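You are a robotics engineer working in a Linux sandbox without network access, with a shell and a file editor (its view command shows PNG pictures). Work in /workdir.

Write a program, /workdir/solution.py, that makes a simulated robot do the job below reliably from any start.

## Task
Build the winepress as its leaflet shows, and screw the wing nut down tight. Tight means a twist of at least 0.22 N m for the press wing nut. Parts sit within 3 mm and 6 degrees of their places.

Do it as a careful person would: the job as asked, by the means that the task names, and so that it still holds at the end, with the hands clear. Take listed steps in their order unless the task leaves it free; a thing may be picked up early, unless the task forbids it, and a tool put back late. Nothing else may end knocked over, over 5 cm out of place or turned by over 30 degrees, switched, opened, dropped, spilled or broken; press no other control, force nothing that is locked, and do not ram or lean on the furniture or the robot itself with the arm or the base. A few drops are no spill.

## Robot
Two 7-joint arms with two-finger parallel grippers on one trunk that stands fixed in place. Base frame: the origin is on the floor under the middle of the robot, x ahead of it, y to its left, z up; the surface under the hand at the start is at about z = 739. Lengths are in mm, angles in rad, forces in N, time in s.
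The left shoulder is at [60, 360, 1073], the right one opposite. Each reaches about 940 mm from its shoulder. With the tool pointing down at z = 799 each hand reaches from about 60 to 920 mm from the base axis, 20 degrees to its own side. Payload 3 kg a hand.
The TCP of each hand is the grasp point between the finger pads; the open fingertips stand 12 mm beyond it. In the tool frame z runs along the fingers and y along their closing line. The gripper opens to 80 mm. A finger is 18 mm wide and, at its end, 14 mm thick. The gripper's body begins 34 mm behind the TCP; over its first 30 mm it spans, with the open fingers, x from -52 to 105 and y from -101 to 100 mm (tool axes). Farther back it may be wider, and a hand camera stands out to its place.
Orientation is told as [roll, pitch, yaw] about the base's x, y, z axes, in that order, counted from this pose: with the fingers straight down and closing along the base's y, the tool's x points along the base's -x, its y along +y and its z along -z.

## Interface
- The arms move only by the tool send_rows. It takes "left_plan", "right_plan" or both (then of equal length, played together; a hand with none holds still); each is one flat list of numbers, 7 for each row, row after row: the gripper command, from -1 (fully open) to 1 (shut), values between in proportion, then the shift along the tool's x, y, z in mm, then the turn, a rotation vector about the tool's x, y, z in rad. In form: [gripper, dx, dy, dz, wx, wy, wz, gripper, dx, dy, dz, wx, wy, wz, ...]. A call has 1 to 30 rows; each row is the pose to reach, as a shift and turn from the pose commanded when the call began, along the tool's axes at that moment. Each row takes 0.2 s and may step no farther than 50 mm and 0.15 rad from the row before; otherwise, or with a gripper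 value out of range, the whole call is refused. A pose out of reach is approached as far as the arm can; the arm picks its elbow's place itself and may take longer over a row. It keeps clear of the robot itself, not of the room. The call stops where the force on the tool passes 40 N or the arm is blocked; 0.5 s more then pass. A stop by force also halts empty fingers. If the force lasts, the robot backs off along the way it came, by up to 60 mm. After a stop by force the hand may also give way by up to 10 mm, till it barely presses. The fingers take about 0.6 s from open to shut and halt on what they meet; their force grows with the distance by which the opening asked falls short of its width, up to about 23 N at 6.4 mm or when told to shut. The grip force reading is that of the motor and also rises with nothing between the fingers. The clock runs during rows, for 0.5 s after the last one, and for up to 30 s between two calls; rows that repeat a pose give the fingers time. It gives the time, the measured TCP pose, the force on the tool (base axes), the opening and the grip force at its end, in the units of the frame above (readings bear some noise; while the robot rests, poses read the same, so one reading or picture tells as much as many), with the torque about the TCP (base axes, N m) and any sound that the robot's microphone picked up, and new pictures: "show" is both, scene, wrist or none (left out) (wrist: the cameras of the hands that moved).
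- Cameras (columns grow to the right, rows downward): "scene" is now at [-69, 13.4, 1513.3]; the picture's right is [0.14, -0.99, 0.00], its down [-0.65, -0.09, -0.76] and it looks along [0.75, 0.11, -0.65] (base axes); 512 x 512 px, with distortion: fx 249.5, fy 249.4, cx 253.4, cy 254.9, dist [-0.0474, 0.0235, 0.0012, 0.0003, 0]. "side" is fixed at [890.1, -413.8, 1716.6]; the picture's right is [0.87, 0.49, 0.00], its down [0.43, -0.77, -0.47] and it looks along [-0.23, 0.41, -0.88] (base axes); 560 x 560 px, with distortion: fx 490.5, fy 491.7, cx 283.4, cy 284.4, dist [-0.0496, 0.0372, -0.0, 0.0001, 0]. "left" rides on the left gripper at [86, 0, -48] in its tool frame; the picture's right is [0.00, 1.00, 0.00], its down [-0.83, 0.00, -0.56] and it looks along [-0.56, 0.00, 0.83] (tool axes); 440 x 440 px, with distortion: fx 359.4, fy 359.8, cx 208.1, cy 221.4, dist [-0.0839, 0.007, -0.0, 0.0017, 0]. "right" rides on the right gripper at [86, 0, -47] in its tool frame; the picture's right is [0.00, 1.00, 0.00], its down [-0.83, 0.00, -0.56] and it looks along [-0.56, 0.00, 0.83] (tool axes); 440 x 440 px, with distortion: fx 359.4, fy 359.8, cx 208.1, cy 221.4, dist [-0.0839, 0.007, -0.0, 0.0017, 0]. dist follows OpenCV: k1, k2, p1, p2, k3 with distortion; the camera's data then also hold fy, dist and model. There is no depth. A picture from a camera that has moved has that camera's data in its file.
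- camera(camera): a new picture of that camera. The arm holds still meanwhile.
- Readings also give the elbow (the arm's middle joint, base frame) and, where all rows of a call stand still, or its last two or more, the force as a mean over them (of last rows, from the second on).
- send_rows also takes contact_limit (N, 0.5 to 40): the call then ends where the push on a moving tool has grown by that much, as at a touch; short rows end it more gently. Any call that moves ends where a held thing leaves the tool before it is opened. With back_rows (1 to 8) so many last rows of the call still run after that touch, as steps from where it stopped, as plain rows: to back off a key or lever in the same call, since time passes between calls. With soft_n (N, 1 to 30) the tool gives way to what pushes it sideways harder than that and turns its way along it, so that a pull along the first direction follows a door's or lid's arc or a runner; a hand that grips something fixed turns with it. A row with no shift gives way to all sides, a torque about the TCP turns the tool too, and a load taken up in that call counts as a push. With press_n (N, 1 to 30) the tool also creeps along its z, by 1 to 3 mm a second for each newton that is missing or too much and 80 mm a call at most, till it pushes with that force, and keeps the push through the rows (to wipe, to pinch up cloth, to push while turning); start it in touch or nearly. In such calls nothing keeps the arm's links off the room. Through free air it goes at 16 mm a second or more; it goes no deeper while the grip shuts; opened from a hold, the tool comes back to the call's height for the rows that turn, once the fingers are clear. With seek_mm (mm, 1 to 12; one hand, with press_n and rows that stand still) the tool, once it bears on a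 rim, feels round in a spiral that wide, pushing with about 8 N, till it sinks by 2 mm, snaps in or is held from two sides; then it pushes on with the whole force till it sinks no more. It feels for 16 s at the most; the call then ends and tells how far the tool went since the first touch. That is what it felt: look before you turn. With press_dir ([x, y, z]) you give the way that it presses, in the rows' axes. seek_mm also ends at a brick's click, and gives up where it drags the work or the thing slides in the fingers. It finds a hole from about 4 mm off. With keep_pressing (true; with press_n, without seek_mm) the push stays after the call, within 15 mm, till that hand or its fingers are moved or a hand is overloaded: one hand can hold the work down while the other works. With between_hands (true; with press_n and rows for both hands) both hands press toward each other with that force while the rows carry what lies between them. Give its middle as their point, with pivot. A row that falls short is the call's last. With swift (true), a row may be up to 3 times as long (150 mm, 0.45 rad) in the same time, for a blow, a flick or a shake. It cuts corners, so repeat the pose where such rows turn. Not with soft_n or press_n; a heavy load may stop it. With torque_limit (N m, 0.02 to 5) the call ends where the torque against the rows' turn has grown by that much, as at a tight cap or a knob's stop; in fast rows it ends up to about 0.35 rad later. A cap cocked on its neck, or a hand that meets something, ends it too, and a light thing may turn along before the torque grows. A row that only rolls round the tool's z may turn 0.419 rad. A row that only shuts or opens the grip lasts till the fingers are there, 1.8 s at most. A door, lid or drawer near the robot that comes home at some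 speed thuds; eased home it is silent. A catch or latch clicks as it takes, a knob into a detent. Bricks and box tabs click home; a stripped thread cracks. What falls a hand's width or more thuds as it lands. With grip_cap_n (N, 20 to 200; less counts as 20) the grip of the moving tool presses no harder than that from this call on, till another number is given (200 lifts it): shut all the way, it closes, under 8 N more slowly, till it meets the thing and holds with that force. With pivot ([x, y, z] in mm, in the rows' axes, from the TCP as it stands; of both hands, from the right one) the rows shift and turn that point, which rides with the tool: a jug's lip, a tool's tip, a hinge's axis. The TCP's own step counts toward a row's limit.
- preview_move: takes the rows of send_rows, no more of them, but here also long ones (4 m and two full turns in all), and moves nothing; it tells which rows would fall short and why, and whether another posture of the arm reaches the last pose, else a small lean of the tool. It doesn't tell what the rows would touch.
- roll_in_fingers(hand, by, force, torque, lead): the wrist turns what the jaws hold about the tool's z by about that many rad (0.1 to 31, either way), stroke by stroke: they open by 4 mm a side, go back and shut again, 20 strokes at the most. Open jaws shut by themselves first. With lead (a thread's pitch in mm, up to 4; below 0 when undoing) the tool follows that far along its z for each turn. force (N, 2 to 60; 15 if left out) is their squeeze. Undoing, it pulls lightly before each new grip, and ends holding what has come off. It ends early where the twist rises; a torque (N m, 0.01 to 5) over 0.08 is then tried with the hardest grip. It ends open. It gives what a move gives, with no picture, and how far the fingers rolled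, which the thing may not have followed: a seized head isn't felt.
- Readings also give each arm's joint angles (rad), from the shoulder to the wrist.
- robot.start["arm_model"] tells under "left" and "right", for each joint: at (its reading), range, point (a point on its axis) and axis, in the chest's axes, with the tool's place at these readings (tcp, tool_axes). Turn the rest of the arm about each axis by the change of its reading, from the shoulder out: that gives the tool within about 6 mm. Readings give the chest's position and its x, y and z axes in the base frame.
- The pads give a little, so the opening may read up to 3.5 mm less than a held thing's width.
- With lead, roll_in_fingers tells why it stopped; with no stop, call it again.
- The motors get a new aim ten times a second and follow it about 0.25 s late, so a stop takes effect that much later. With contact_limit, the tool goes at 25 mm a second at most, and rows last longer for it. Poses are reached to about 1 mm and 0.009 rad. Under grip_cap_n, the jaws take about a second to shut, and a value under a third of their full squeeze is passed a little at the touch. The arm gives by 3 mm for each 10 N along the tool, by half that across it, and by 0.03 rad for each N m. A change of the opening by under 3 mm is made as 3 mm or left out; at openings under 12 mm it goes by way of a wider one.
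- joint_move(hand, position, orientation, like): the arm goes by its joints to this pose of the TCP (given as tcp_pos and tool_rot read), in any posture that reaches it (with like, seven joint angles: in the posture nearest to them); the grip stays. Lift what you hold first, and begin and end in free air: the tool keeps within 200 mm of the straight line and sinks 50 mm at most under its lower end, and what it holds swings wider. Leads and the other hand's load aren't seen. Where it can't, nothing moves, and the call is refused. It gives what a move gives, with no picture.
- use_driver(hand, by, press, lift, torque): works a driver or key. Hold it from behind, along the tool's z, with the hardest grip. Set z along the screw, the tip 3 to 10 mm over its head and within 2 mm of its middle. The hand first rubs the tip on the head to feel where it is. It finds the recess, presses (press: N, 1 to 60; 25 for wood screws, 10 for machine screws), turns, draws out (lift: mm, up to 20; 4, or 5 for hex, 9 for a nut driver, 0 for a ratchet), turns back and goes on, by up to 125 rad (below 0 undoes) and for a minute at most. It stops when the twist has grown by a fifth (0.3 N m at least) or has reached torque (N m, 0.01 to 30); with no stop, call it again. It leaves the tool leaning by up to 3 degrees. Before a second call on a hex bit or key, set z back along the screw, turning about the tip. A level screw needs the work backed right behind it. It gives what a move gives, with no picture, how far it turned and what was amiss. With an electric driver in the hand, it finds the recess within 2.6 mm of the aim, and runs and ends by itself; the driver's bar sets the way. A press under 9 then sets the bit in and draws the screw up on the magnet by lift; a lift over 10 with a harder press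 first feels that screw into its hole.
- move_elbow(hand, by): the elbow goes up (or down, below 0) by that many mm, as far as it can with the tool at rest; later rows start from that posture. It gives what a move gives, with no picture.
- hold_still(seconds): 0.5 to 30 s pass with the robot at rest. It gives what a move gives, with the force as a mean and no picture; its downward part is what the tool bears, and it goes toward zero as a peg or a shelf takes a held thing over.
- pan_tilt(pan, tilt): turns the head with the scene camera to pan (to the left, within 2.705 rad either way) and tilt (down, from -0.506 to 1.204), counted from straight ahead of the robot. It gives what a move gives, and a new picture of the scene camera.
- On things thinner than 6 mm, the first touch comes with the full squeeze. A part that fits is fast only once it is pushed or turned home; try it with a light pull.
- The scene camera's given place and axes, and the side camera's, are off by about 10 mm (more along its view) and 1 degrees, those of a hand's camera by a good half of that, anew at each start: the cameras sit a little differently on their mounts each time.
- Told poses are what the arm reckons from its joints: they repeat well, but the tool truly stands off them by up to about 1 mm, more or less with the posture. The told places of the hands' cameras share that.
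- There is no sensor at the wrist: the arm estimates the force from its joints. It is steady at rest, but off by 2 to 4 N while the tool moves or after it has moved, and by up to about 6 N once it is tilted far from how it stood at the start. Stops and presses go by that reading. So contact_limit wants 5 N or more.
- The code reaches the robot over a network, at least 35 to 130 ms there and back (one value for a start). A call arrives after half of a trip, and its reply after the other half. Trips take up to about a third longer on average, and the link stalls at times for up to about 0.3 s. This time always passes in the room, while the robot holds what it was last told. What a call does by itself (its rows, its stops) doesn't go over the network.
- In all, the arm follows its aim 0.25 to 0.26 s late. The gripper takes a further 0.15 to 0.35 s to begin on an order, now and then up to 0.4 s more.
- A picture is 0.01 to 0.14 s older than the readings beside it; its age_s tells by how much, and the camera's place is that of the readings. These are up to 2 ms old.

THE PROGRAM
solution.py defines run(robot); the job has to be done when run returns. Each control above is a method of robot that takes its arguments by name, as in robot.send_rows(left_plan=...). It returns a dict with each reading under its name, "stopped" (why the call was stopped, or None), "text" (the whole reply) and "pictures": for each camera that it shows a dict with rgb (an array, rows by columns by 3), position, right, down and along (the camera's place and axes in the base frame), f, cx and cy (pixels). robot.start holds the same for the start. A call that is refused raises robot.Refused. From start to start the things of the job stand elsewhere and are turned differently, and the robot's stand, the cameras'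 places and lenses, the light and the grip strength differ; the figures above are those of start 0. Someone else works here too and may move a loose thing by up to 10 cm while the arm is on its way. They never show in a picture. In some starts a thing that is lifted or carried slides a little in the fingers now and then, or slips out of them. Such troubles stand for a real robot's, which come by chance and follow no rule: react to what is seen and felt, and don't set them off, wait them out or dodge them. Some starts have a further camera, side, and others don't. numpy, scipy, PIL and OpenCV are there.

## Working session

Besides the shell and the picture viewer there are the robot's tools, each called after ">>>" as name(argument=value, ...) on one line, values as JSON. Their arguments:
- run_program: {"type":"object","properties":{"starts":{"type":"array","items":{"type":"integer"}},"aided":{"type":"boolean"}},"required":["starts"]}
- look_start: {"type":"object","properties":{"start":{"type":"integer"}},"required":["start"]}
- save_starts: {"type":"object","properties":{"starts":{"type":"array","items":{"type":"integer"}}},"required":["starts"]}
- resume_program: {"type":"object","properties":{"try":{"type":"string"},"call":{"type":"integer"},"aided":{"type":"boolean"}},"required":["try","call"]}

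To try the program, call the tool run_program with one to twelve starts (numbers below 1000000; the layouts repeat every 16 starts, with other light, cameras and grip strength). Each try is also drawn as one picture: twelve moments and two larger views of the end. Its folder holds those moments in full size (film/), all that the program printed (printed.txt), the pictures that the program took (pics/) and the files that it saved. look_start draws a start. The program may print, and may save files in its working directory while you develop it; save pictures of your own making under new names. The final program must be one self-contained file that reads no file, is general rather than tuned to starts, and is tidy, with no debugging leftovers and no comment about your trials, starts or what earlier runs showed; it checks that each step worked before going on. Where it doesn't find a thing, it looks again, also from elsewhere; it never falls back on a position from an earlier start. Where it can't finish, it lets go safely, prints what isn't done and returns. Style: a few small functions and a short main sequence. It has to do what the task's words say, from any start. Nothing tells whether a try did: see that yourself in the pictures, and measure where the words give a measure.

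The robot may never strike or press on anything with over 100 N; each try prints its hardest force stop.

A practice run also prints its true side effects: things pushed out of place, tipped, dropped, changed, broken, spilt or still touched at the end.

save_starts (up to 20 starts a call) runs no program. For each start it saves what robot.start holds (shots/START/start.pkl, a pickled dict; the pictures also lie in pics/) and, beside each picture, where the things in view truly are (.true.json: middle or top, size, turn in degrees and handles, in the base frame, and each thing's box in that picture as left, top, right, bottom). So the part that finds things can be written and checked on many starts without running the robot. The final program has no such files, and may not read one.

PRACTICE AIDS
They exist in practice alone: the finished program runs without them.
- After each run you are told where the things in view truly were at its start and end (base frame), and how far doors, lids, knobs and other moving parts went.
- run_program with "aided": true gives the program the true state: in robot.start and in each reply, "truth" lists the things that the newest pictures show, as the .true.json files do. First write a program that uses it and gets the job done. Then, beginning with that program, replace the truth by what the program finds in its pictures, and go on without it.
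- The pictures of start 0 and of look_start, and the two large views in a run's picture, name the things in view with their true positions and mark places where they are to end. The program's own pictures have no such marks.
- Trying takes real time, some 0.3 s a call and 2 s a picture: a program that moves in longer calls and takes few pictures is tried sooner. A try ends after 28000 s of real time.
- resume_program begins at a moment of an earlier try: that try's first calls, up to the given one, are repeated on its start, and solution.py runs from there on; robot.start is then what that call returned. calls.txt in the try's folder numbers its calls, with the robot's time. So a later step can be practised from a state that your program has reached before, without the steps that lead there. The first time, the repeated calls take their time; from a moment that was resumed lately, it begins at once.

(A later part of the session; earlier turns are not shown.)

View /workdir/v/a.png

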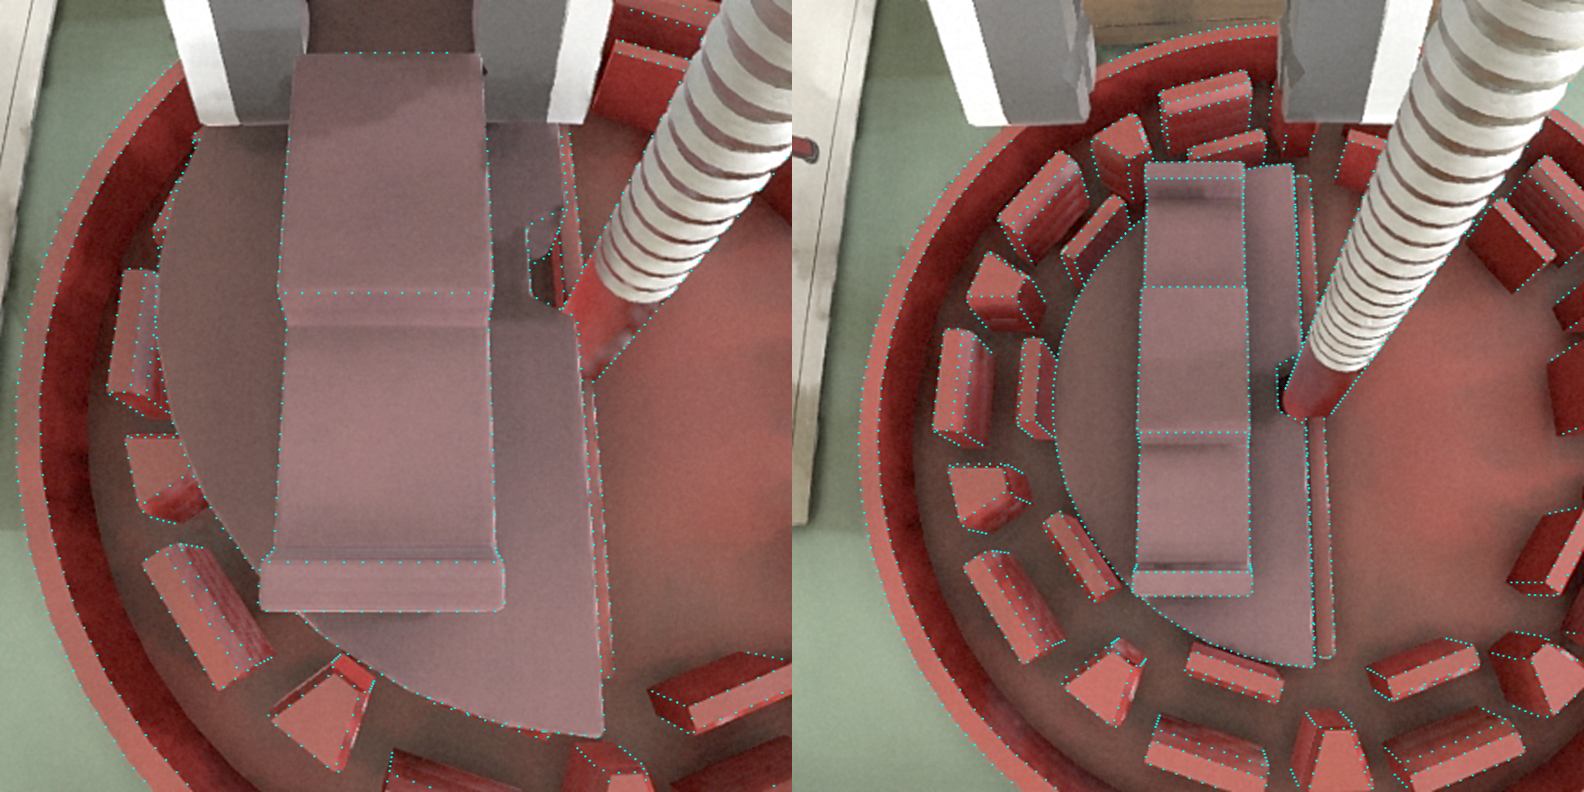

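```bash
cd /workdir && ls && cat src/a_geometry.py src/b_models.py
```

```text
L0.pkl
base_dev.py
cal0.npy
d3.py
dev_tail.py
devlib.py
devtools.py
dims.py
eng.py
geo.py
mk.py
mont.py
o1.txt
o2.txt
old
pics
plan16.sh
rk.pkl
rp.py
runs
shots
solution.py
src
start0
t1.py
t2.py
t3.py
t4.py
t5.py
t6.py
t_collect.py
v
"""Builds the winepress from its parts and screws the wing nut down.

Things are found by fitting their known shapes to the edges in the hand cameras' pictures. Each
part is carried along a path that is checked against all else, and is looked at once it is placed.
Lengths are in mm, angles in rad; a pose is a 4 x 4 matrix in the base frame.
"""
from itertools import islice, product
from typing import NamedTuple

import cv2
import numpy as np
from numpy import pi
from numpy.linalg import inv, norm
from scipy.spatial import ConvexHull
from scipy.spatial.transform import Rotation

# ------------------------------------------------------------------------------------------ poses

DOWN = np.diag([-1.0, 1.0, -1.0])


def spin(vector):
    return Rotation.from_rotvec(vector).as_matrix()


def twist(pose):
    return Rotation.from_matrix(pose[:3, :3]).as_rotvec()


def frame(place=(0, 0, 0), axes=np.eye(3)):
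    pose = np.eye(4)
    pose[:3, :3], pose[:3, 3] = axes, place
    return pose


def upright(x=0, y=0, z=0, yaw=0):
    return frame((x, y, z), spin([0, 0, yaw]))


def nudge(step):
    return frame(step[:3], spin(step[3:]))


def raised(pose, by):
    return upright(z=by) @ pose


def apply(pose, points):
    return np.asarray(points, float) @ pose[:3, :3].T + pose[:3, 3]


def wrap(angle):
    return (angle + pi) % (2 * pi) - pi


def yaw_and_lean(axes):
    """Splits a rotation into a turn about z and a following turn about a level axis."""
    lean = np.cross([0, 0, 1], axes[:, 2])
    lean *= np.arctan2(norm(lean), axes[2, 2]) / max(norm(lean), 1e-9)
    level = spin(-lean) @ axes
    return np.arctan2(level[1, 0], level[0, 0]), lean


def apart(a, b):
    """The distance and the angle between two poses."""
    return norm(a[:3, 3] - b[:3, 3]), norm(twist(inv(a) @ b))


# ----------------------------------------------------------------------------------------- solids


def loft(*levels):
    """The corners of a stack of rectangles, each given as z, x0, x1, y0, y1."""
    return np.array([(x, y, z) for z, x0, x1, y0, y1 in levels for x in (x0, x1) for y in (y0, y1)], float)


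def box(x0, x1, y0, y1, z0, z1):
    return loft((z0, x0, x1, y0, y1), (z1, x0, x1, y0, y1))


def prism(outline, z0, z1):
    return np.array([(x, y, z) for x, y in outline for z in (z0, z1)], float)


def lathe(*levels, angles=np.arange(36) * pi / 18):
    """The corners of a turned body, with each level given as z, radius."""
    return np.array([(r * np.cos(a), r * np.sin(a), z) for z, r in levels for a in angles])


def ring(r0, r1, z0, z1, gap=0.0):
    angles = np.linspace(gap - pi, pi - gap, 49)
    return [lathe((z0, r0), (z0, r1), (z1, r0), (z1, r1), angles=angles[i:i + 2]) for i in range(48)]


def turned(corners, yaw):
    return apply(upright(yaw=yaw), corners)


class Shape:
    """A union of convex solids with points along their edges; blind solids only hide things."""

    def __init__(self, colour, solids, blind=(), pitch=2.5):
        self.colour = colour
        hulls = [ConvexHull(corners) for corners in [*solids, *blind]]
        planes = [np.unique(hull.equations.round(4), axis=0) for hull in hulls]
        self.corners = [hull.points for hull in hulls]
        self.planes = np.vstack(planes).astype(np.float32)
        self.firsts = np.cumsum([0] + [len(p) for p in planes[:-1]])
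        self.bounds = np.array([np.vstack(self.corners).min(0), np.vstack(self.corners).max(0)])
        rows = np.array([row for hull in hulls[:len(solids)] for row in self.edge_rows(hull, pitch)])
        point, _, n1, n2 = np.hsplit(rows, 4)
        cos = (n1 * n2).sum(1, keepdims=True)
        in1, in2 = (n2 - cos * n1) / np.sqrt(1 - cos ** 2), (n1 - cos * n2) / np.sqrt(1 - cos ** 2)
        seam = self.holds(point + 0.6 * in1 - 0.15 * n1) | self.holds(point + 0.6 * in2 - 0.15 * n2)
        keep = ~(seam | self.holds(point + 0.15 * (n1 + n2)))
        self.points, self.tangents, self.n1, self.n2 = np.hsplit(rows[keep], 4)
        self.sharp = cos[keep, 0] < 0.93
        faces = [self.face_points(hull.points[face]) for hull in hulls for face in hull.simplices]
        cloud = np.vstack([self.points, *self.corners, *faces])
        self.cloud = cloud[np.unique((cloud / 3).round(), axis=0, return_index=True)[1]]

    @staticmethod
    def edge_rows(hull, pitch):
        """Yields points on the hull's edges, each with its tangent and the two faces' normals."""
        for face, corner in product(range(len(hull.simplices)), range(3)):
            other = hull.neighbors[face, corner]
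            n1, n2 = hull.equations[[face, other], :3]
            if other > face and n1 @ n2 < 0.9999:
                a, b = hull.points[np.delete(hull.simplices[face], corner)]
                count = round(norm(b - a) / pitch)
                for i in range(count):
                    yield [*(a + (b - a) * (i + 0.5) / count), *((b - a) / norm(b - a)), *n1, *n2]

    @staticmethod
    def face_points(triangle):
        count = int(np.sqrt(norm(np.cross(*(triangle[1:] - triangle[0])))) / 10)
        shares = [(i, j, count - i - j) for i in range(count + 1) for j in range(count + 1 - i)]
        return np.array(shares) @ triangle / count if count else triangle

    def heights(self, points):
        return points.astype(np.float32) @ self.planes[:, :3].T + self.planes[:, 3]

    def holds(self, points, margin=0.0):
        return (np.maximum.reduceat(self.heights(points), self.firsts, axis=1) < margin).any(1)

    def hides(self, eye, points):
        """Which of the points the shape hides from the eye."""
        a, b = self.heights(points) + 0.08, self.heights(eye[None])
        with np.errstate(divide="ignore", invalid="ignore"):
            t = a / (a - b)
        enter = np.maximum.reduceat(np.where(a > 0, np.where(b > 0, 9, t), 0), self.firsts, axis=1)
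        leave = np.minimum.reduceat(np.where((a <= 0) & (b > 0), t, 1), self.firsts, axis=1)
        return (enter < leave).any(1)


# ------------------------------------------------------------------------------------- the things
# Each shape has its origin at its foot. The press has its spout toward -x and its rib along y.

TABLE = 739.0
FLOOR = 59.0
SOCKET_RADIUS, SOCKET_DEPTH = 68.4, 16.0
SPINDLE_TOP = FLOOR + 121.7
SLOTS = [upright(x, 0, 10) for x in (-100, -50, 0, 50, 100)]


def press_shapes():
    """The whole base, and its spout alone, which tells its turn."""
    top = FLOOR + SOCKET_DEPTH
    inner = loft((FLOOR, 58.3, 62.89, -9, 9), (top - 3, 58.3, 62.9, -9, 9), (top, 58.3, 61.5, -9, 9))
    outer = loft((FLOOR, 73.9, 79.3, -11, 11), (top - 3, 73.9, 79.3, -11, 11), (top, 75.3, 79.3, -11, 11))
    wedge = np.array([(x, side * (y + more), z) for z, more in ((FLOOR, 1.2), (top - 3, 1.2), (top, 0))
                      for x, y in ((66.6, 2.3), (77.35, 5.7)) for side in (-1, 1)])
    sockets = [turned(solid, (k + shift) * pi / 5)
               for k in range(10) for solid, shift in ((inner, 0), (outer, 0), (wedge, 0.5))]
    spout = [np.array([(x, side * y, FLOOR + z) for y in (13.2, 16.9)
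                       for x, z in ((-93, 13), (-93, -4), (-120.6, 3), (-120.6, -7))]) for side in (-1, 1)]
    rib = box(-2, 2, -55.2, 55.2, FLOOR, FLOOR + 5.7)
    spindle = lathe((FLOOR, 6), (SPINDLE_TOP - 4.5, 6), (SPINDLE_TOP, 4.2), angles=np.arange(18) * pi / 9)
    rim, pan = ring(92.9, 97.1, FLOOR - 4, FLOOR + 13, gap=0.15), lathe((FLOOR - 4, 94), (FLOOR, 94))
    return Shape("red", [*rim, *sockets, *spout, rib, spindle], blind=[pan]), Shape("red", spout, blind=[pan])


def notched_bar(y0, y1, z0, top):
    floor = top - 5
    lips = [loft((floor - 1, s * 37.2, s * 42.3, y0, y1), (floor, s * 37.2, s * 42.3, y0, y1),
                 (top, s * 38.4, s * 42.3, y0, y1)) for s in (-1, 1)]
    tooth = loft((floor - 1, -15.2, 15.2, y0, y1), (floor, -15.2, 15.2, y0, y1), (top, -14.2, 14.2, y0, y1))
    return [box(-42.3, 42.3, y0, y1, z0, floor), tooth, *lips]


def board_solids():
    arc = lathe((0, 56.5), angles=np.linspace(0.044, pi - 0.044, 25))[:, :2]
    outlines = ([*arc[:12], (8, 2.5), (5, 8.2)], [*arc[13:], (-8, 2.5), (-5, 8.2)], [*arc[11:14], (5, 8.2), (-5, 8.2)])
    return notched_bar(15.6, 35.7, 12.8, 34) + [prism(outline, 0, 13.8) for outline in outlines]


def stave_solids():
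    return [loft((0, -5, 5, -17, 17), (89, -5, 5, -17, 17), (98, -2, 2, -13, 13)), box(-11, 11, -3, 3, 60, 66)]


def hub(radius, hole, z0, z1):
    """A hub, with a thin disc on it that stands for the mouth of its hole."""
    return [lathe((z0, radius), (z1, radius)), lathe((z1 - 0.5, hole), (z1 + 0.3, hole), angles=np.arange(18) * pi / 9)]


def wings(x0, x1, half_width, z0, z1):
    return [box(s * x0, s * x1, -half_width, half_width, z0, z1) for s in (-1, 1)]


RACK_SOLID = box(-124.5, 124.5, -32, 32, 0, 23.3)
PRESS, SPOUT = press_shapes()
RACK = Shape("wood", [RACK_SOLID])
FULL_RACK = Shape("wood", [RACK_SOLID] + [apply(slot, solid) for slot in SLOTS for solid in stave_solids()])
LEAFLET = Shape("grey", [apply(nudge([0, 0, 0, 0, 0.49, 0]), box(0, 1.5, -210, 210, 0, 297))], pitch=5)
BOARD = Shape("plum", board_solids(), pitch=1.5)
BLOCK = Shape("wood", notched_bar(-10.1, 10.1, 0, 30), pitch=1.5)
STAVE = Shape("wood", stave_solids(), pitch=1.5)
HOOP = Shape("grey", ring(77, 80.4, 0, 16) + wings(79.4, 106, 5.6, 0, 16))
PLATE = Shape("grey", [lathe((0, 40.7), (6, 40.7)), *hub(17.5, 6.7, 5, 20.5)], pitch=1.5)
NUT = Shape("red", hub(15, 6.4, 0, 22) + wings(13, 42, 5.5, 9, 21), pitch=1.5)

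# The logarithms of red over green and of red over blue, less those of the table.
TINTS = {"table": (0, 0), "grey": (0.13, 0.02), "wood": (0.36, 0.52), "plum": (0.4, 0.25), "red": (0.65, 0.6)}


def finger_boxes(gap):
    """The fingers in the tool frame, as x0, x1, y0, y1, z0, z1."""
    steps = ((9, 14, -7, 11.5), (10, 20, -15, -7), (11, 26, -35, -15))
    return [(-x, x, *sorted((s * gap / 2, s * (gap / 2 + y))), z0, z1) for s in (-1, 1) for x, y, z0, z1 in steps]


BODY_BOXES = [(-22, 22, -102, 102, -50, -34), (-26, 26, -102, 102, -72, -50), (-32, 32, -102, 102, -110, -72),
              (-54, -22, -17, 17, -82, -38), (66, 107, -17, 17, -84, -43), (22, 70, -9, 9, -100, -58),
              (-52, 52, -52, 52, -260, -104), (-92, 92, -92, 92, -150, -116)]
```

```bash
cd /workdir && cat src/c_vision.py src/d_arm.py
```

```text
# ----------------------------------------------------------------------------------------- seeing

EDGE_NOISE = 1.5
CELL = 2.0


class View:
    """A picture of a hand camera."""

    def __init__(self, picture, hand):
        axes = np.array([picture["right"], picture["down"], picture["along"]]).T
        self.told = frame(picture["position"], Rotation.from_matrix(axes).as_matrix())
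        self.hand, self.tool = hand, hand.pose
        self.focal = np.array([picture["f"], picture.get("fy", picture["f"])])
        self.centre = np.array([picture["cx"], picture["cy"]])
        self.lens = np.array(picture.get("dist", np.zeros(5)), float)
        colour = cv2.GaussianBlur(np.log(picture["rgb"].astype(np.float32) + 12), (0, 0), 0.7)
        grey = colour.mean(2, keepdims=True)
        self.image = np.dstack([grey, 2 * (colour - grey)])
        self.tint = cv2.blur(colour[..., :1] - colour[..., 1:], (2, 2))
        self.fingers = [box(*b) for b in finger_boxes(hand.gap)]

    @property
    def pose(self):
        return self.told @ self.hand.mount

    def pixels(self, points):
        local = apply(inv(self.pose), points)
        x, y = np.clip(local[..., :2] / np.maximum(local[..., 2:], 1), -1.5, 1.5).T
        k1, k2, p1, p2, k3 = self.lens
        r = x * x + y * y
        scale = 1 + r * (k1 + r * (k2 + r * k3))
        bent = [x * scale + 2 * p1 * x * y + p2 * (r + 2 * x * x), y * scale + p1 * (r + 2 * y * y) + 2 * p2 * x * y]
        return np.array(bent).T * self.focal + self.centre

    def coloured(self, colour):
        """1 on and next to the pixels of that colour."""
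        distances = [norm(self.tint - self.hand.table_tint - tint, axis=2) for tint in TINTS.values()]
        mask = (np.argmin(distances, axis=0) == list(TINTS).index(colour)).astype(np.uint8)
        return cv2.dilate(cv2.medianBlur(mask, 3), np.ones((5, 5))).astype(np.float32)

    def cover(self, solids, margin=0):
        """The pixels that these convex solids cover."""
        mask = np.zeros(self.image.shape[:2], np.uint8)
        for corners in solids:
            cv2.fillConvexPoly(mask, cv2.convexHull(self.pixels(corners).round().astype(np.int32)), 1)
        return cv2.dilate(mask, np.ones((2 * margin + 1,) * 2))

    def open_pixels(self, hidden=()):
        """1 where neither a finger nor one of the hidden things is in the way."""
        solids = [apply(self.tool, corners) for corners in self.fingers]
        solids += [apply(pose, corners) for shape, pose in hidden for corners in shape.corners]
        mask = 1 - self.cover(solids, margin=3)
        return cv2.erode(mask, np.ones((5, 5)), borderValue=0).astype(np.float32)

    def visible(self, shape, pose, others=()):
        """The indices of the shape's edge points that show as edges in this picture."""
        eye = apply(inv(pose), self.pose[:3, 3])
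        sight = eye - shape.points
        sight /= norm(sight, axis=1, keepdims=True)
        face1, face2 = (sight * shape.n1).sum(1), (sight * shape.n2).sum(1)
        facing = np.where(shape.sharp, np.maximum(face1, face2) > 0.12, face1 * face2 < 0)
        free = sample(self.open_pixels(), self.pixels(apply(pose, shape.points))[None])[0] > 0.5
        seen = np.flatnonzero(facing & free)
        for other, place in [(shape, pose), *others]:
            relative = inv(place) @ pose
            seen = seen[~other.hides(apply(relative, eye), apply(relative, shape.points[seen]))]
        return seen

    def profiles(self, pixels, normals, offsets):
        """The strength of edges across the normals, at these offsets from the pixels."""
        line = pixels[:, None] + offsets[:, None] * normals[:, None]
        across, along = 0.5 * normals[:, None], 1.3 * normals[:, None, ::-1] * [1, -1]
        step = sum(sample(self.image, line + k * along + across) - sample(self.image, line + k * along - across)
                   for k in (-1, 0, 1))
        return norm(step, axis=2) / 3


def sample(image, pixels):
    return cv2.remap(image, pixels.astype(np.float32), None, cv2.INTER_CUBIC)


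class Belief:
    """What is known of some unknowns: their mean and covariance."""

    def __init__(self, spread):
        self.mean, self.cov = np.zeros(len(spread)), np.diag(np.square(spread))

    def update(self, view, shape, place, others=()):
        """Fits the shape, which stands at place(unknowns), to a view. Returns how many of its
        edge points lie on edges of the picture, and how many should."""
        x, cov = self.mean, self.cov
        for reach in (0, 3, 2, 1.5, 1.5):
            if reach in (0, 3):
                seen = view.visible(shape, place(x), others)
            if len(seen) < 20:
                return np.zeros(2)
            pixels, normals, slopes = linearise(view, shape, seen, place, x)
            if not reach:
                x = x + rough_step(view, pixels, normals, slopes, cov)
                continue
            offsets, strengths = nearest_edges(view, pixels, normals, reach)
            step = np.zeros(len(x))
            for _ in range(4):
                weights = strengths / (1 + (4 * (offsets - slopes @ step) / reach) ** 2) / EDGE_NOISE ** 2
                cov = inv(inv(self.cov) + slopes.T @ (weights[:, None] * slopes))
                step = cov @ (slopes.T @ (weights * offsets) + inv(self.cov) @ (self.mean - x))
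            x = x + step
        self.mean, self.cov = x, cov
        close = abs(offsets - slopes @ step) < 0.8
        return np.array([(strengths * close) @ sample(view.coloured(shape.colour), pixels[None])[0], len(seen)])


def linearise(view, shape, seen, place, x):
    """The edge points' pixels and normals, and how each unknown moves them along the normals."""
    points = shape.points[seen]
    pixels = view.pixels(apply(place(x), points))
    tangents = view.pixels(apply(place(x), points + shape.tangents[seen] / 2)) - pixels
    normals = tangents[:, ::-1] * [-1, 1] / (norm(tangents, axis=1, keepdims=True) + 1e-9)
    slopes = [((view.pixels(apply(place(x + 1e-4 * unit), points)) - pixels) * normals).sum(1) / 1e-4
              for unit in np.eye(len(x))]
    return pixels, normals, np.array(slopes).T


def rough_step(view, pixels, normals, slopes, cov):
    """Tries many likely changes of the unknowns; returns the one that puts most points on edges."""
    some = slice(None, None, len(pixels) // 500 + 1)
    slopes, root = slopes[some], np.linalg.cholesky(cov)
    reach = int(np.clip(3 * norm(slopes @ root, axis=1).max(), 4, 60))
    edges = view.profiles(pixels[some], normals[some], np.arange(-reach, reach + 0.1, 0.5))
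    edges = np.maximum(edges - cv2.blur(edges, (17, 1)), 0)
    edges /= edges + 0.03
    random, best = np.random.default_rng(0), np.zeros((1, len(cov)))
    for spread in (1.2, 0.5, 0.25, 0.12):
        tries = np.vstack([best, best[random.integers(len(best), size=1500)]
                           + spread * random.normal(size=(1500, len(cov)))])
        columns = np.clip(2 * (tries @ (slopes @ root).T + reach) + 0.5, 0, 4 * reach).astype(int)
        blurred = cv2.GaussianBlur(edges, (0, 1), max(1, 0.2 * spread * reach))
        merit = blurred[np.arange(len(edges)), columns].mean(1) * np.exp(-0.008 * (tries ** 2).sum(1))
        best = tries[np.argsort(-merit)[:20]]
    return root @ best[0]


def nearest_edges(view, pixels, normals, reach):
    """The offset to the best edge near each pixel, and its clearness from 0 to 1."""
    offsets = np.arange(-reach - 0.5, reach + 0.6, 0.5)
    edges = view.profiles(pixels, normals, offsets)
    before, here, after = edges[:, :-2], edges[:, 1:-1], edges[:, 2:]
    merit = np.sqrt(here) * np.exp(-0.7 * (offsets[1:-1] / reach) ** 2) * ((here >= before) & (here > after))
    best = np.arange(len(pixels)), merit.argmax(1)
    shift = 0.25 * (before - after)[best] / np.minimum((before - 2 * here + after)[best], -1e-6)
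    found = merit[best] > 0
    return (offsets[1:-1][best[1]] + shift) * found, np.clip((here[best] - 0.012) / 0.04, 0, 1) * found


def fit(shape, pose, views, spread, others=(), axes=None):
    """The best pose near the given one, and the share of the shape's edges that the views confirm.
    The spread is that of the shifts and turns in the frame axes, by default a level one at the pose."""
    axes = frame(pose[:3, 3]) if axes is None else axes
    belief = Belief(spread)

    def place(x):
        return axes @ nudge(x) @ inv(axes) @ pose

    hits, points = sum(belief.update(view, shape, place, others) for view in views)
    return place(belief.mean), hits / max(points, 40)


class Search:
    """Looks for a shape on a stretch of the table, by the level edges that several views show."""

    def __init__(self, shape, views, area, known=()):
        self.shape, self.views = shape, views
        self.grid = np.moveaxis(np.mgrid[area[0]:area[1]:CELL, area[2]:area[3]:CELL], 0, 2)
        self.masks = [np.dstack([view.open_pixels(known), view.coloured(shape.colour)]) for view in views]
        self.levels = {}

    def edge_maps(self, height):
        """For each of 12 directions, how clearly an edge of that direction shows in each cell."""
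        if height not in self.levels:
            points = np.dstack([self.grid, np.full(self.grid.shape[:2], TABLE + height)])
            angles = np.arange(12)[:, None, None].astype(np.float32) * pi / 12
            total, count = 0, 0.2
            for view, mask in zip(self.views, self.masks):
                pixels = view.pixels(points)
                flat = sample(view.image, pixels)
                free, coloured = np.moveaxis(sample(mask, pixels) > 0.7, 2, 0)
                gx, gy = cv2.Sobel(flat, -1, 0, 1, scale=1 / 8), cv2.Sobel(flat, -1, 1, 0, scale=1 / 8)
                cos, sin = (gy * gy - gx * gx).sum(2), -2 * (gx * gy).sum(2)
                size = np.hypot(cos, sin) + 1e-9
                match = np.maximum((cos * np.cos(2 * angles) + sin * np.sin(2 * angles)) / size, 0) ** 2
                total, count = total + match * (free * coloured * size / (size + 0.002)), count + free
            self.levels[height] = (total / count).astype(np.float32)
        return self.levels[height]

    def candidates(self, rest, count):
        """The likeliest poses of the shape, lying on the table as rest tells, with their merits."""
        shape = self.shape
        points, tangents = apply(rest, shape.points), shape.tangents @ rest[:3, :3].T
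        upward = np.maximum(shape.n1 @ rest[2, :3], shape.n2 @ rest[2, :3]) > 0.4
        keep = np.flatnonzero(upward & shape.sharp & (abs(tangents[:, 2]) < 0.25) & (points[:, 2] < 120))
        keep = keep[~shape.hides(apply(inv(rest), [0, 0, 1e4]), shape.points[keep])]
        keep = keep[np.random.default_rng(0).permutation(len(keep))[:240]]
        points, directions = points[keep], np.arctan2(tangents[keep, 1], tangents[keep, 0])
        pad, (rows, columns) = int(norm(points[:, :2], axis=1).max() / CELL) + 2, self.grid.shape[:2]
        heights = (points[:, 2] / 3).round() * 3
        maps = {h: np.pad(self.edge_maps(h), ((0, 0), (pad, pad), (pad, pad))) for h in set(heights)}
        best, best_yaw = np.zeros((2, rows, columns), np.float32)
        for yaw in np.arange(-pi, pi, 1.3 / pad):
            merit = np.zeros((rows, columns), np.float32)
            cells = (turned(points, yaw)[:, :2] / CELL).round().astype(int) + pad
            for (i, j), height, direction in zip(cells, heights, np.round((directions + yaw) * 12 / pi)):
                merit += maps[height][int(direction) % 12, i:i + rows, j:j + columns]
            best_yaw[merit > best] = yaw
            best = np.maximum(best, merit)
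        peaks = np.argwhere(best == cv2.dilate(best, np.ones((9, 9))))
        peaks = sorted(map(tuple, peaks), key=lambda cell: -best[cell])[:count]
        return [(upright(*self.grid[cell], TABLE, best_yaw[cell]) @ rest, best[cell] / len(points)) for cell in peaks]


# ------------------------------------------------------------------------------------------- arms

SIDES = {"left": 1, "right": -1}
CAMERA_PLACE = np.array([86.0, 0.0, -47.5])
CAMERA_SLANT = 0.597


class Trouble(Exception):
    """A step did not work."""


def tool_pose(place, yaw, lean=(0, 0, 0)):
    return frame(place, spin(lean) @ spin([0, 0, yaw]) @ DOWN)


def viewpoint(target, distance, yaw, slant):
    """The tool pose from which its camera sees the target, slant rad off the plumb line."""
    heading = spin([0, 0, yaw])
    axes = heading @ spin([0, CAMERA_SLANT - slant, 0]) @ DOWN
    eye = np.asarray(target) - distance * heading @ [np.sin(slant), 0, -np.cos(slant)]
    return frame(eye - axes @ CAMERA_PLACE, axes)


class Hand:
    """One arm with its gripper and camera."""

    def __init__(self, robot, side):
        self.robot, self.side, self.sign = robot, side, SIDES[side]
        self.reading = dict(robot.start)
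        self.shoulder = np.add(self.reading["chest position"], [60, 360 * self.sign, 0])
        self.aim = self.pose
        self.opening = 80.0
        self.mount = np.eye(4)
        self.table_tint = np.zeros(2)

    def read(self, name):
        return np.array(self.reading[f"{self.side}_{name}"], float)

    @property
    def pose(self):
        return frame(self.read("tcp_pos"), Rotation.from_euler("xyz", self.read("tool_rot")).as_matrix() @ DOWN)

    @property
    def gap(self):
        return float(self.read("finger_gap"))

    def call(self, control, **arguments):
        reply = getattr(self.robot, control)(**arguments)
        self.reading.update(reply)
        return reply

    def wrist_turn(self, pose):
        """The last joint's angle at this pose, counted from the middle of its range."""
        arm = pose[:3, 3] - 207 * pose[:3, 2] - self.shoulder
        x, y, _ = (arm - [0, 0, 0.55 * norm(arm[:2])]) @ pose[:3, :3]
        return wrap(0.785 * self.sign - np.arctan2(y, -x))

    def heading(self, pose):
        """The tool's lean, and its yaw with as many whole turns as the wrist needs for it."""
        yaw, lean = yaw_and_lean(pose[:3, :3] @ DOWN)
        x, y, _ = pose[:3, 3] - self.shoulder
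        rough = np.arctan2(y, x) - 0.785 * self.sign + self.wrist_turn(pose)
        return rough + wrap(yaw - rough), lean

    def spare_reach(self, pose):
        """By how much the arm could still stretch at this pose."""
        arm = pose[:3, 3] - 207 * pose[:3, 2] - self.shoulder
        along = arm @ pose[:3, 2]
        return 719.4 - np.hypot(np.sqrt(arm @ arm - along ** 2) - 88, along)

    def reaches(self, pose):
        return self.spare_reach(pose) > 8 and abs(self.wrist_turn(pose)) < 2.92

    def between(self, a, b, step, turn):
        """Poses from after a up to b, turning the way that the wrist allows."""
        (yaw, lean_a), (yaw_b, lean_b) = self.heading(a), self.heading(b)
        by = yaw_b - yaw
        count = int(max(apart(a, b)[0] / step, np.hypot(by, norm(lean_b - lean_a)) / turn)) + 1
        return [tool_pose(a[:3, 3] + t * (b - a)[:3, 3], yaw + t * by, lean_a + t * (lean_b - lean_a))
                for t in np.arange(1, count + 1) / count]

    def play(self, poses, **options):
        """Runs through the poses; returns why the arm stopped early, or None."""
        for first in range(0, len(poses), 30):
            batch = poses[first:first + 30]
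            steps = [inv(self.aim) @ pose for pose in batch]
            rows = [float(v) for s in steps for v in (1 - self.opening / 40, *s[:3, 3], *twist(s))]
            reply = self.call("send_rows", **{f"{self.side}_plan": rows}, **options)
            distance, angle = apart(self.pose, batch[-1])
            stopped = reply["stopped"] or ("it fell short" if distance > 8 or angle > 0.08 else None)
            self.aim = self.pose if stopped else batch[-1]
            if stopped:
                return stopped
        return None

    def move(self, *targets, step=40.0, turn=0.14):
        poses = [self.aim]
        for target in targets:
            poses += self.between(poses[-1], target, step, turn) + [target]
        stopped = self.play(poses[1:])
        if stopped:
            raise Trouble(f"the {self.side} arm stopped on its way: {stopped}")

    def settle(self, target):
        """Moves a short way, slowly, and corrects what the arm's friction leaves of it."""
        self.move(target, step=10, turn=0.06)
        for _ in range(4):
            distance, angle = apart(self.pose, target)
            if distance < 0.4 and angle < 0.004:
                break
            error = inv(self.pose) @ target
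            self.play([target @ nudge(0.6 * np.r_[error[:3, 3], twist(error)])] * 2)
            self.aim = target

    def lower(self, target, force=8.0):
        """Goes gently to the target; tells whether it met something on the way."""
        poses = self.between(self.aim, target, 4, 0.03)
        return self.play(poses + [target], contact_limit=force) is not None

    def set_opening(self, opening):
        self.opening = float(np.clip(opening, 0, 80))
        self.play([self.aim] * 2)

    def look(self):
        self.call("hold_still", seconds=0.5)
        picture = self.call("camera", camera=self.side)["pictures"][self.side]
        return View(picture, self)
```

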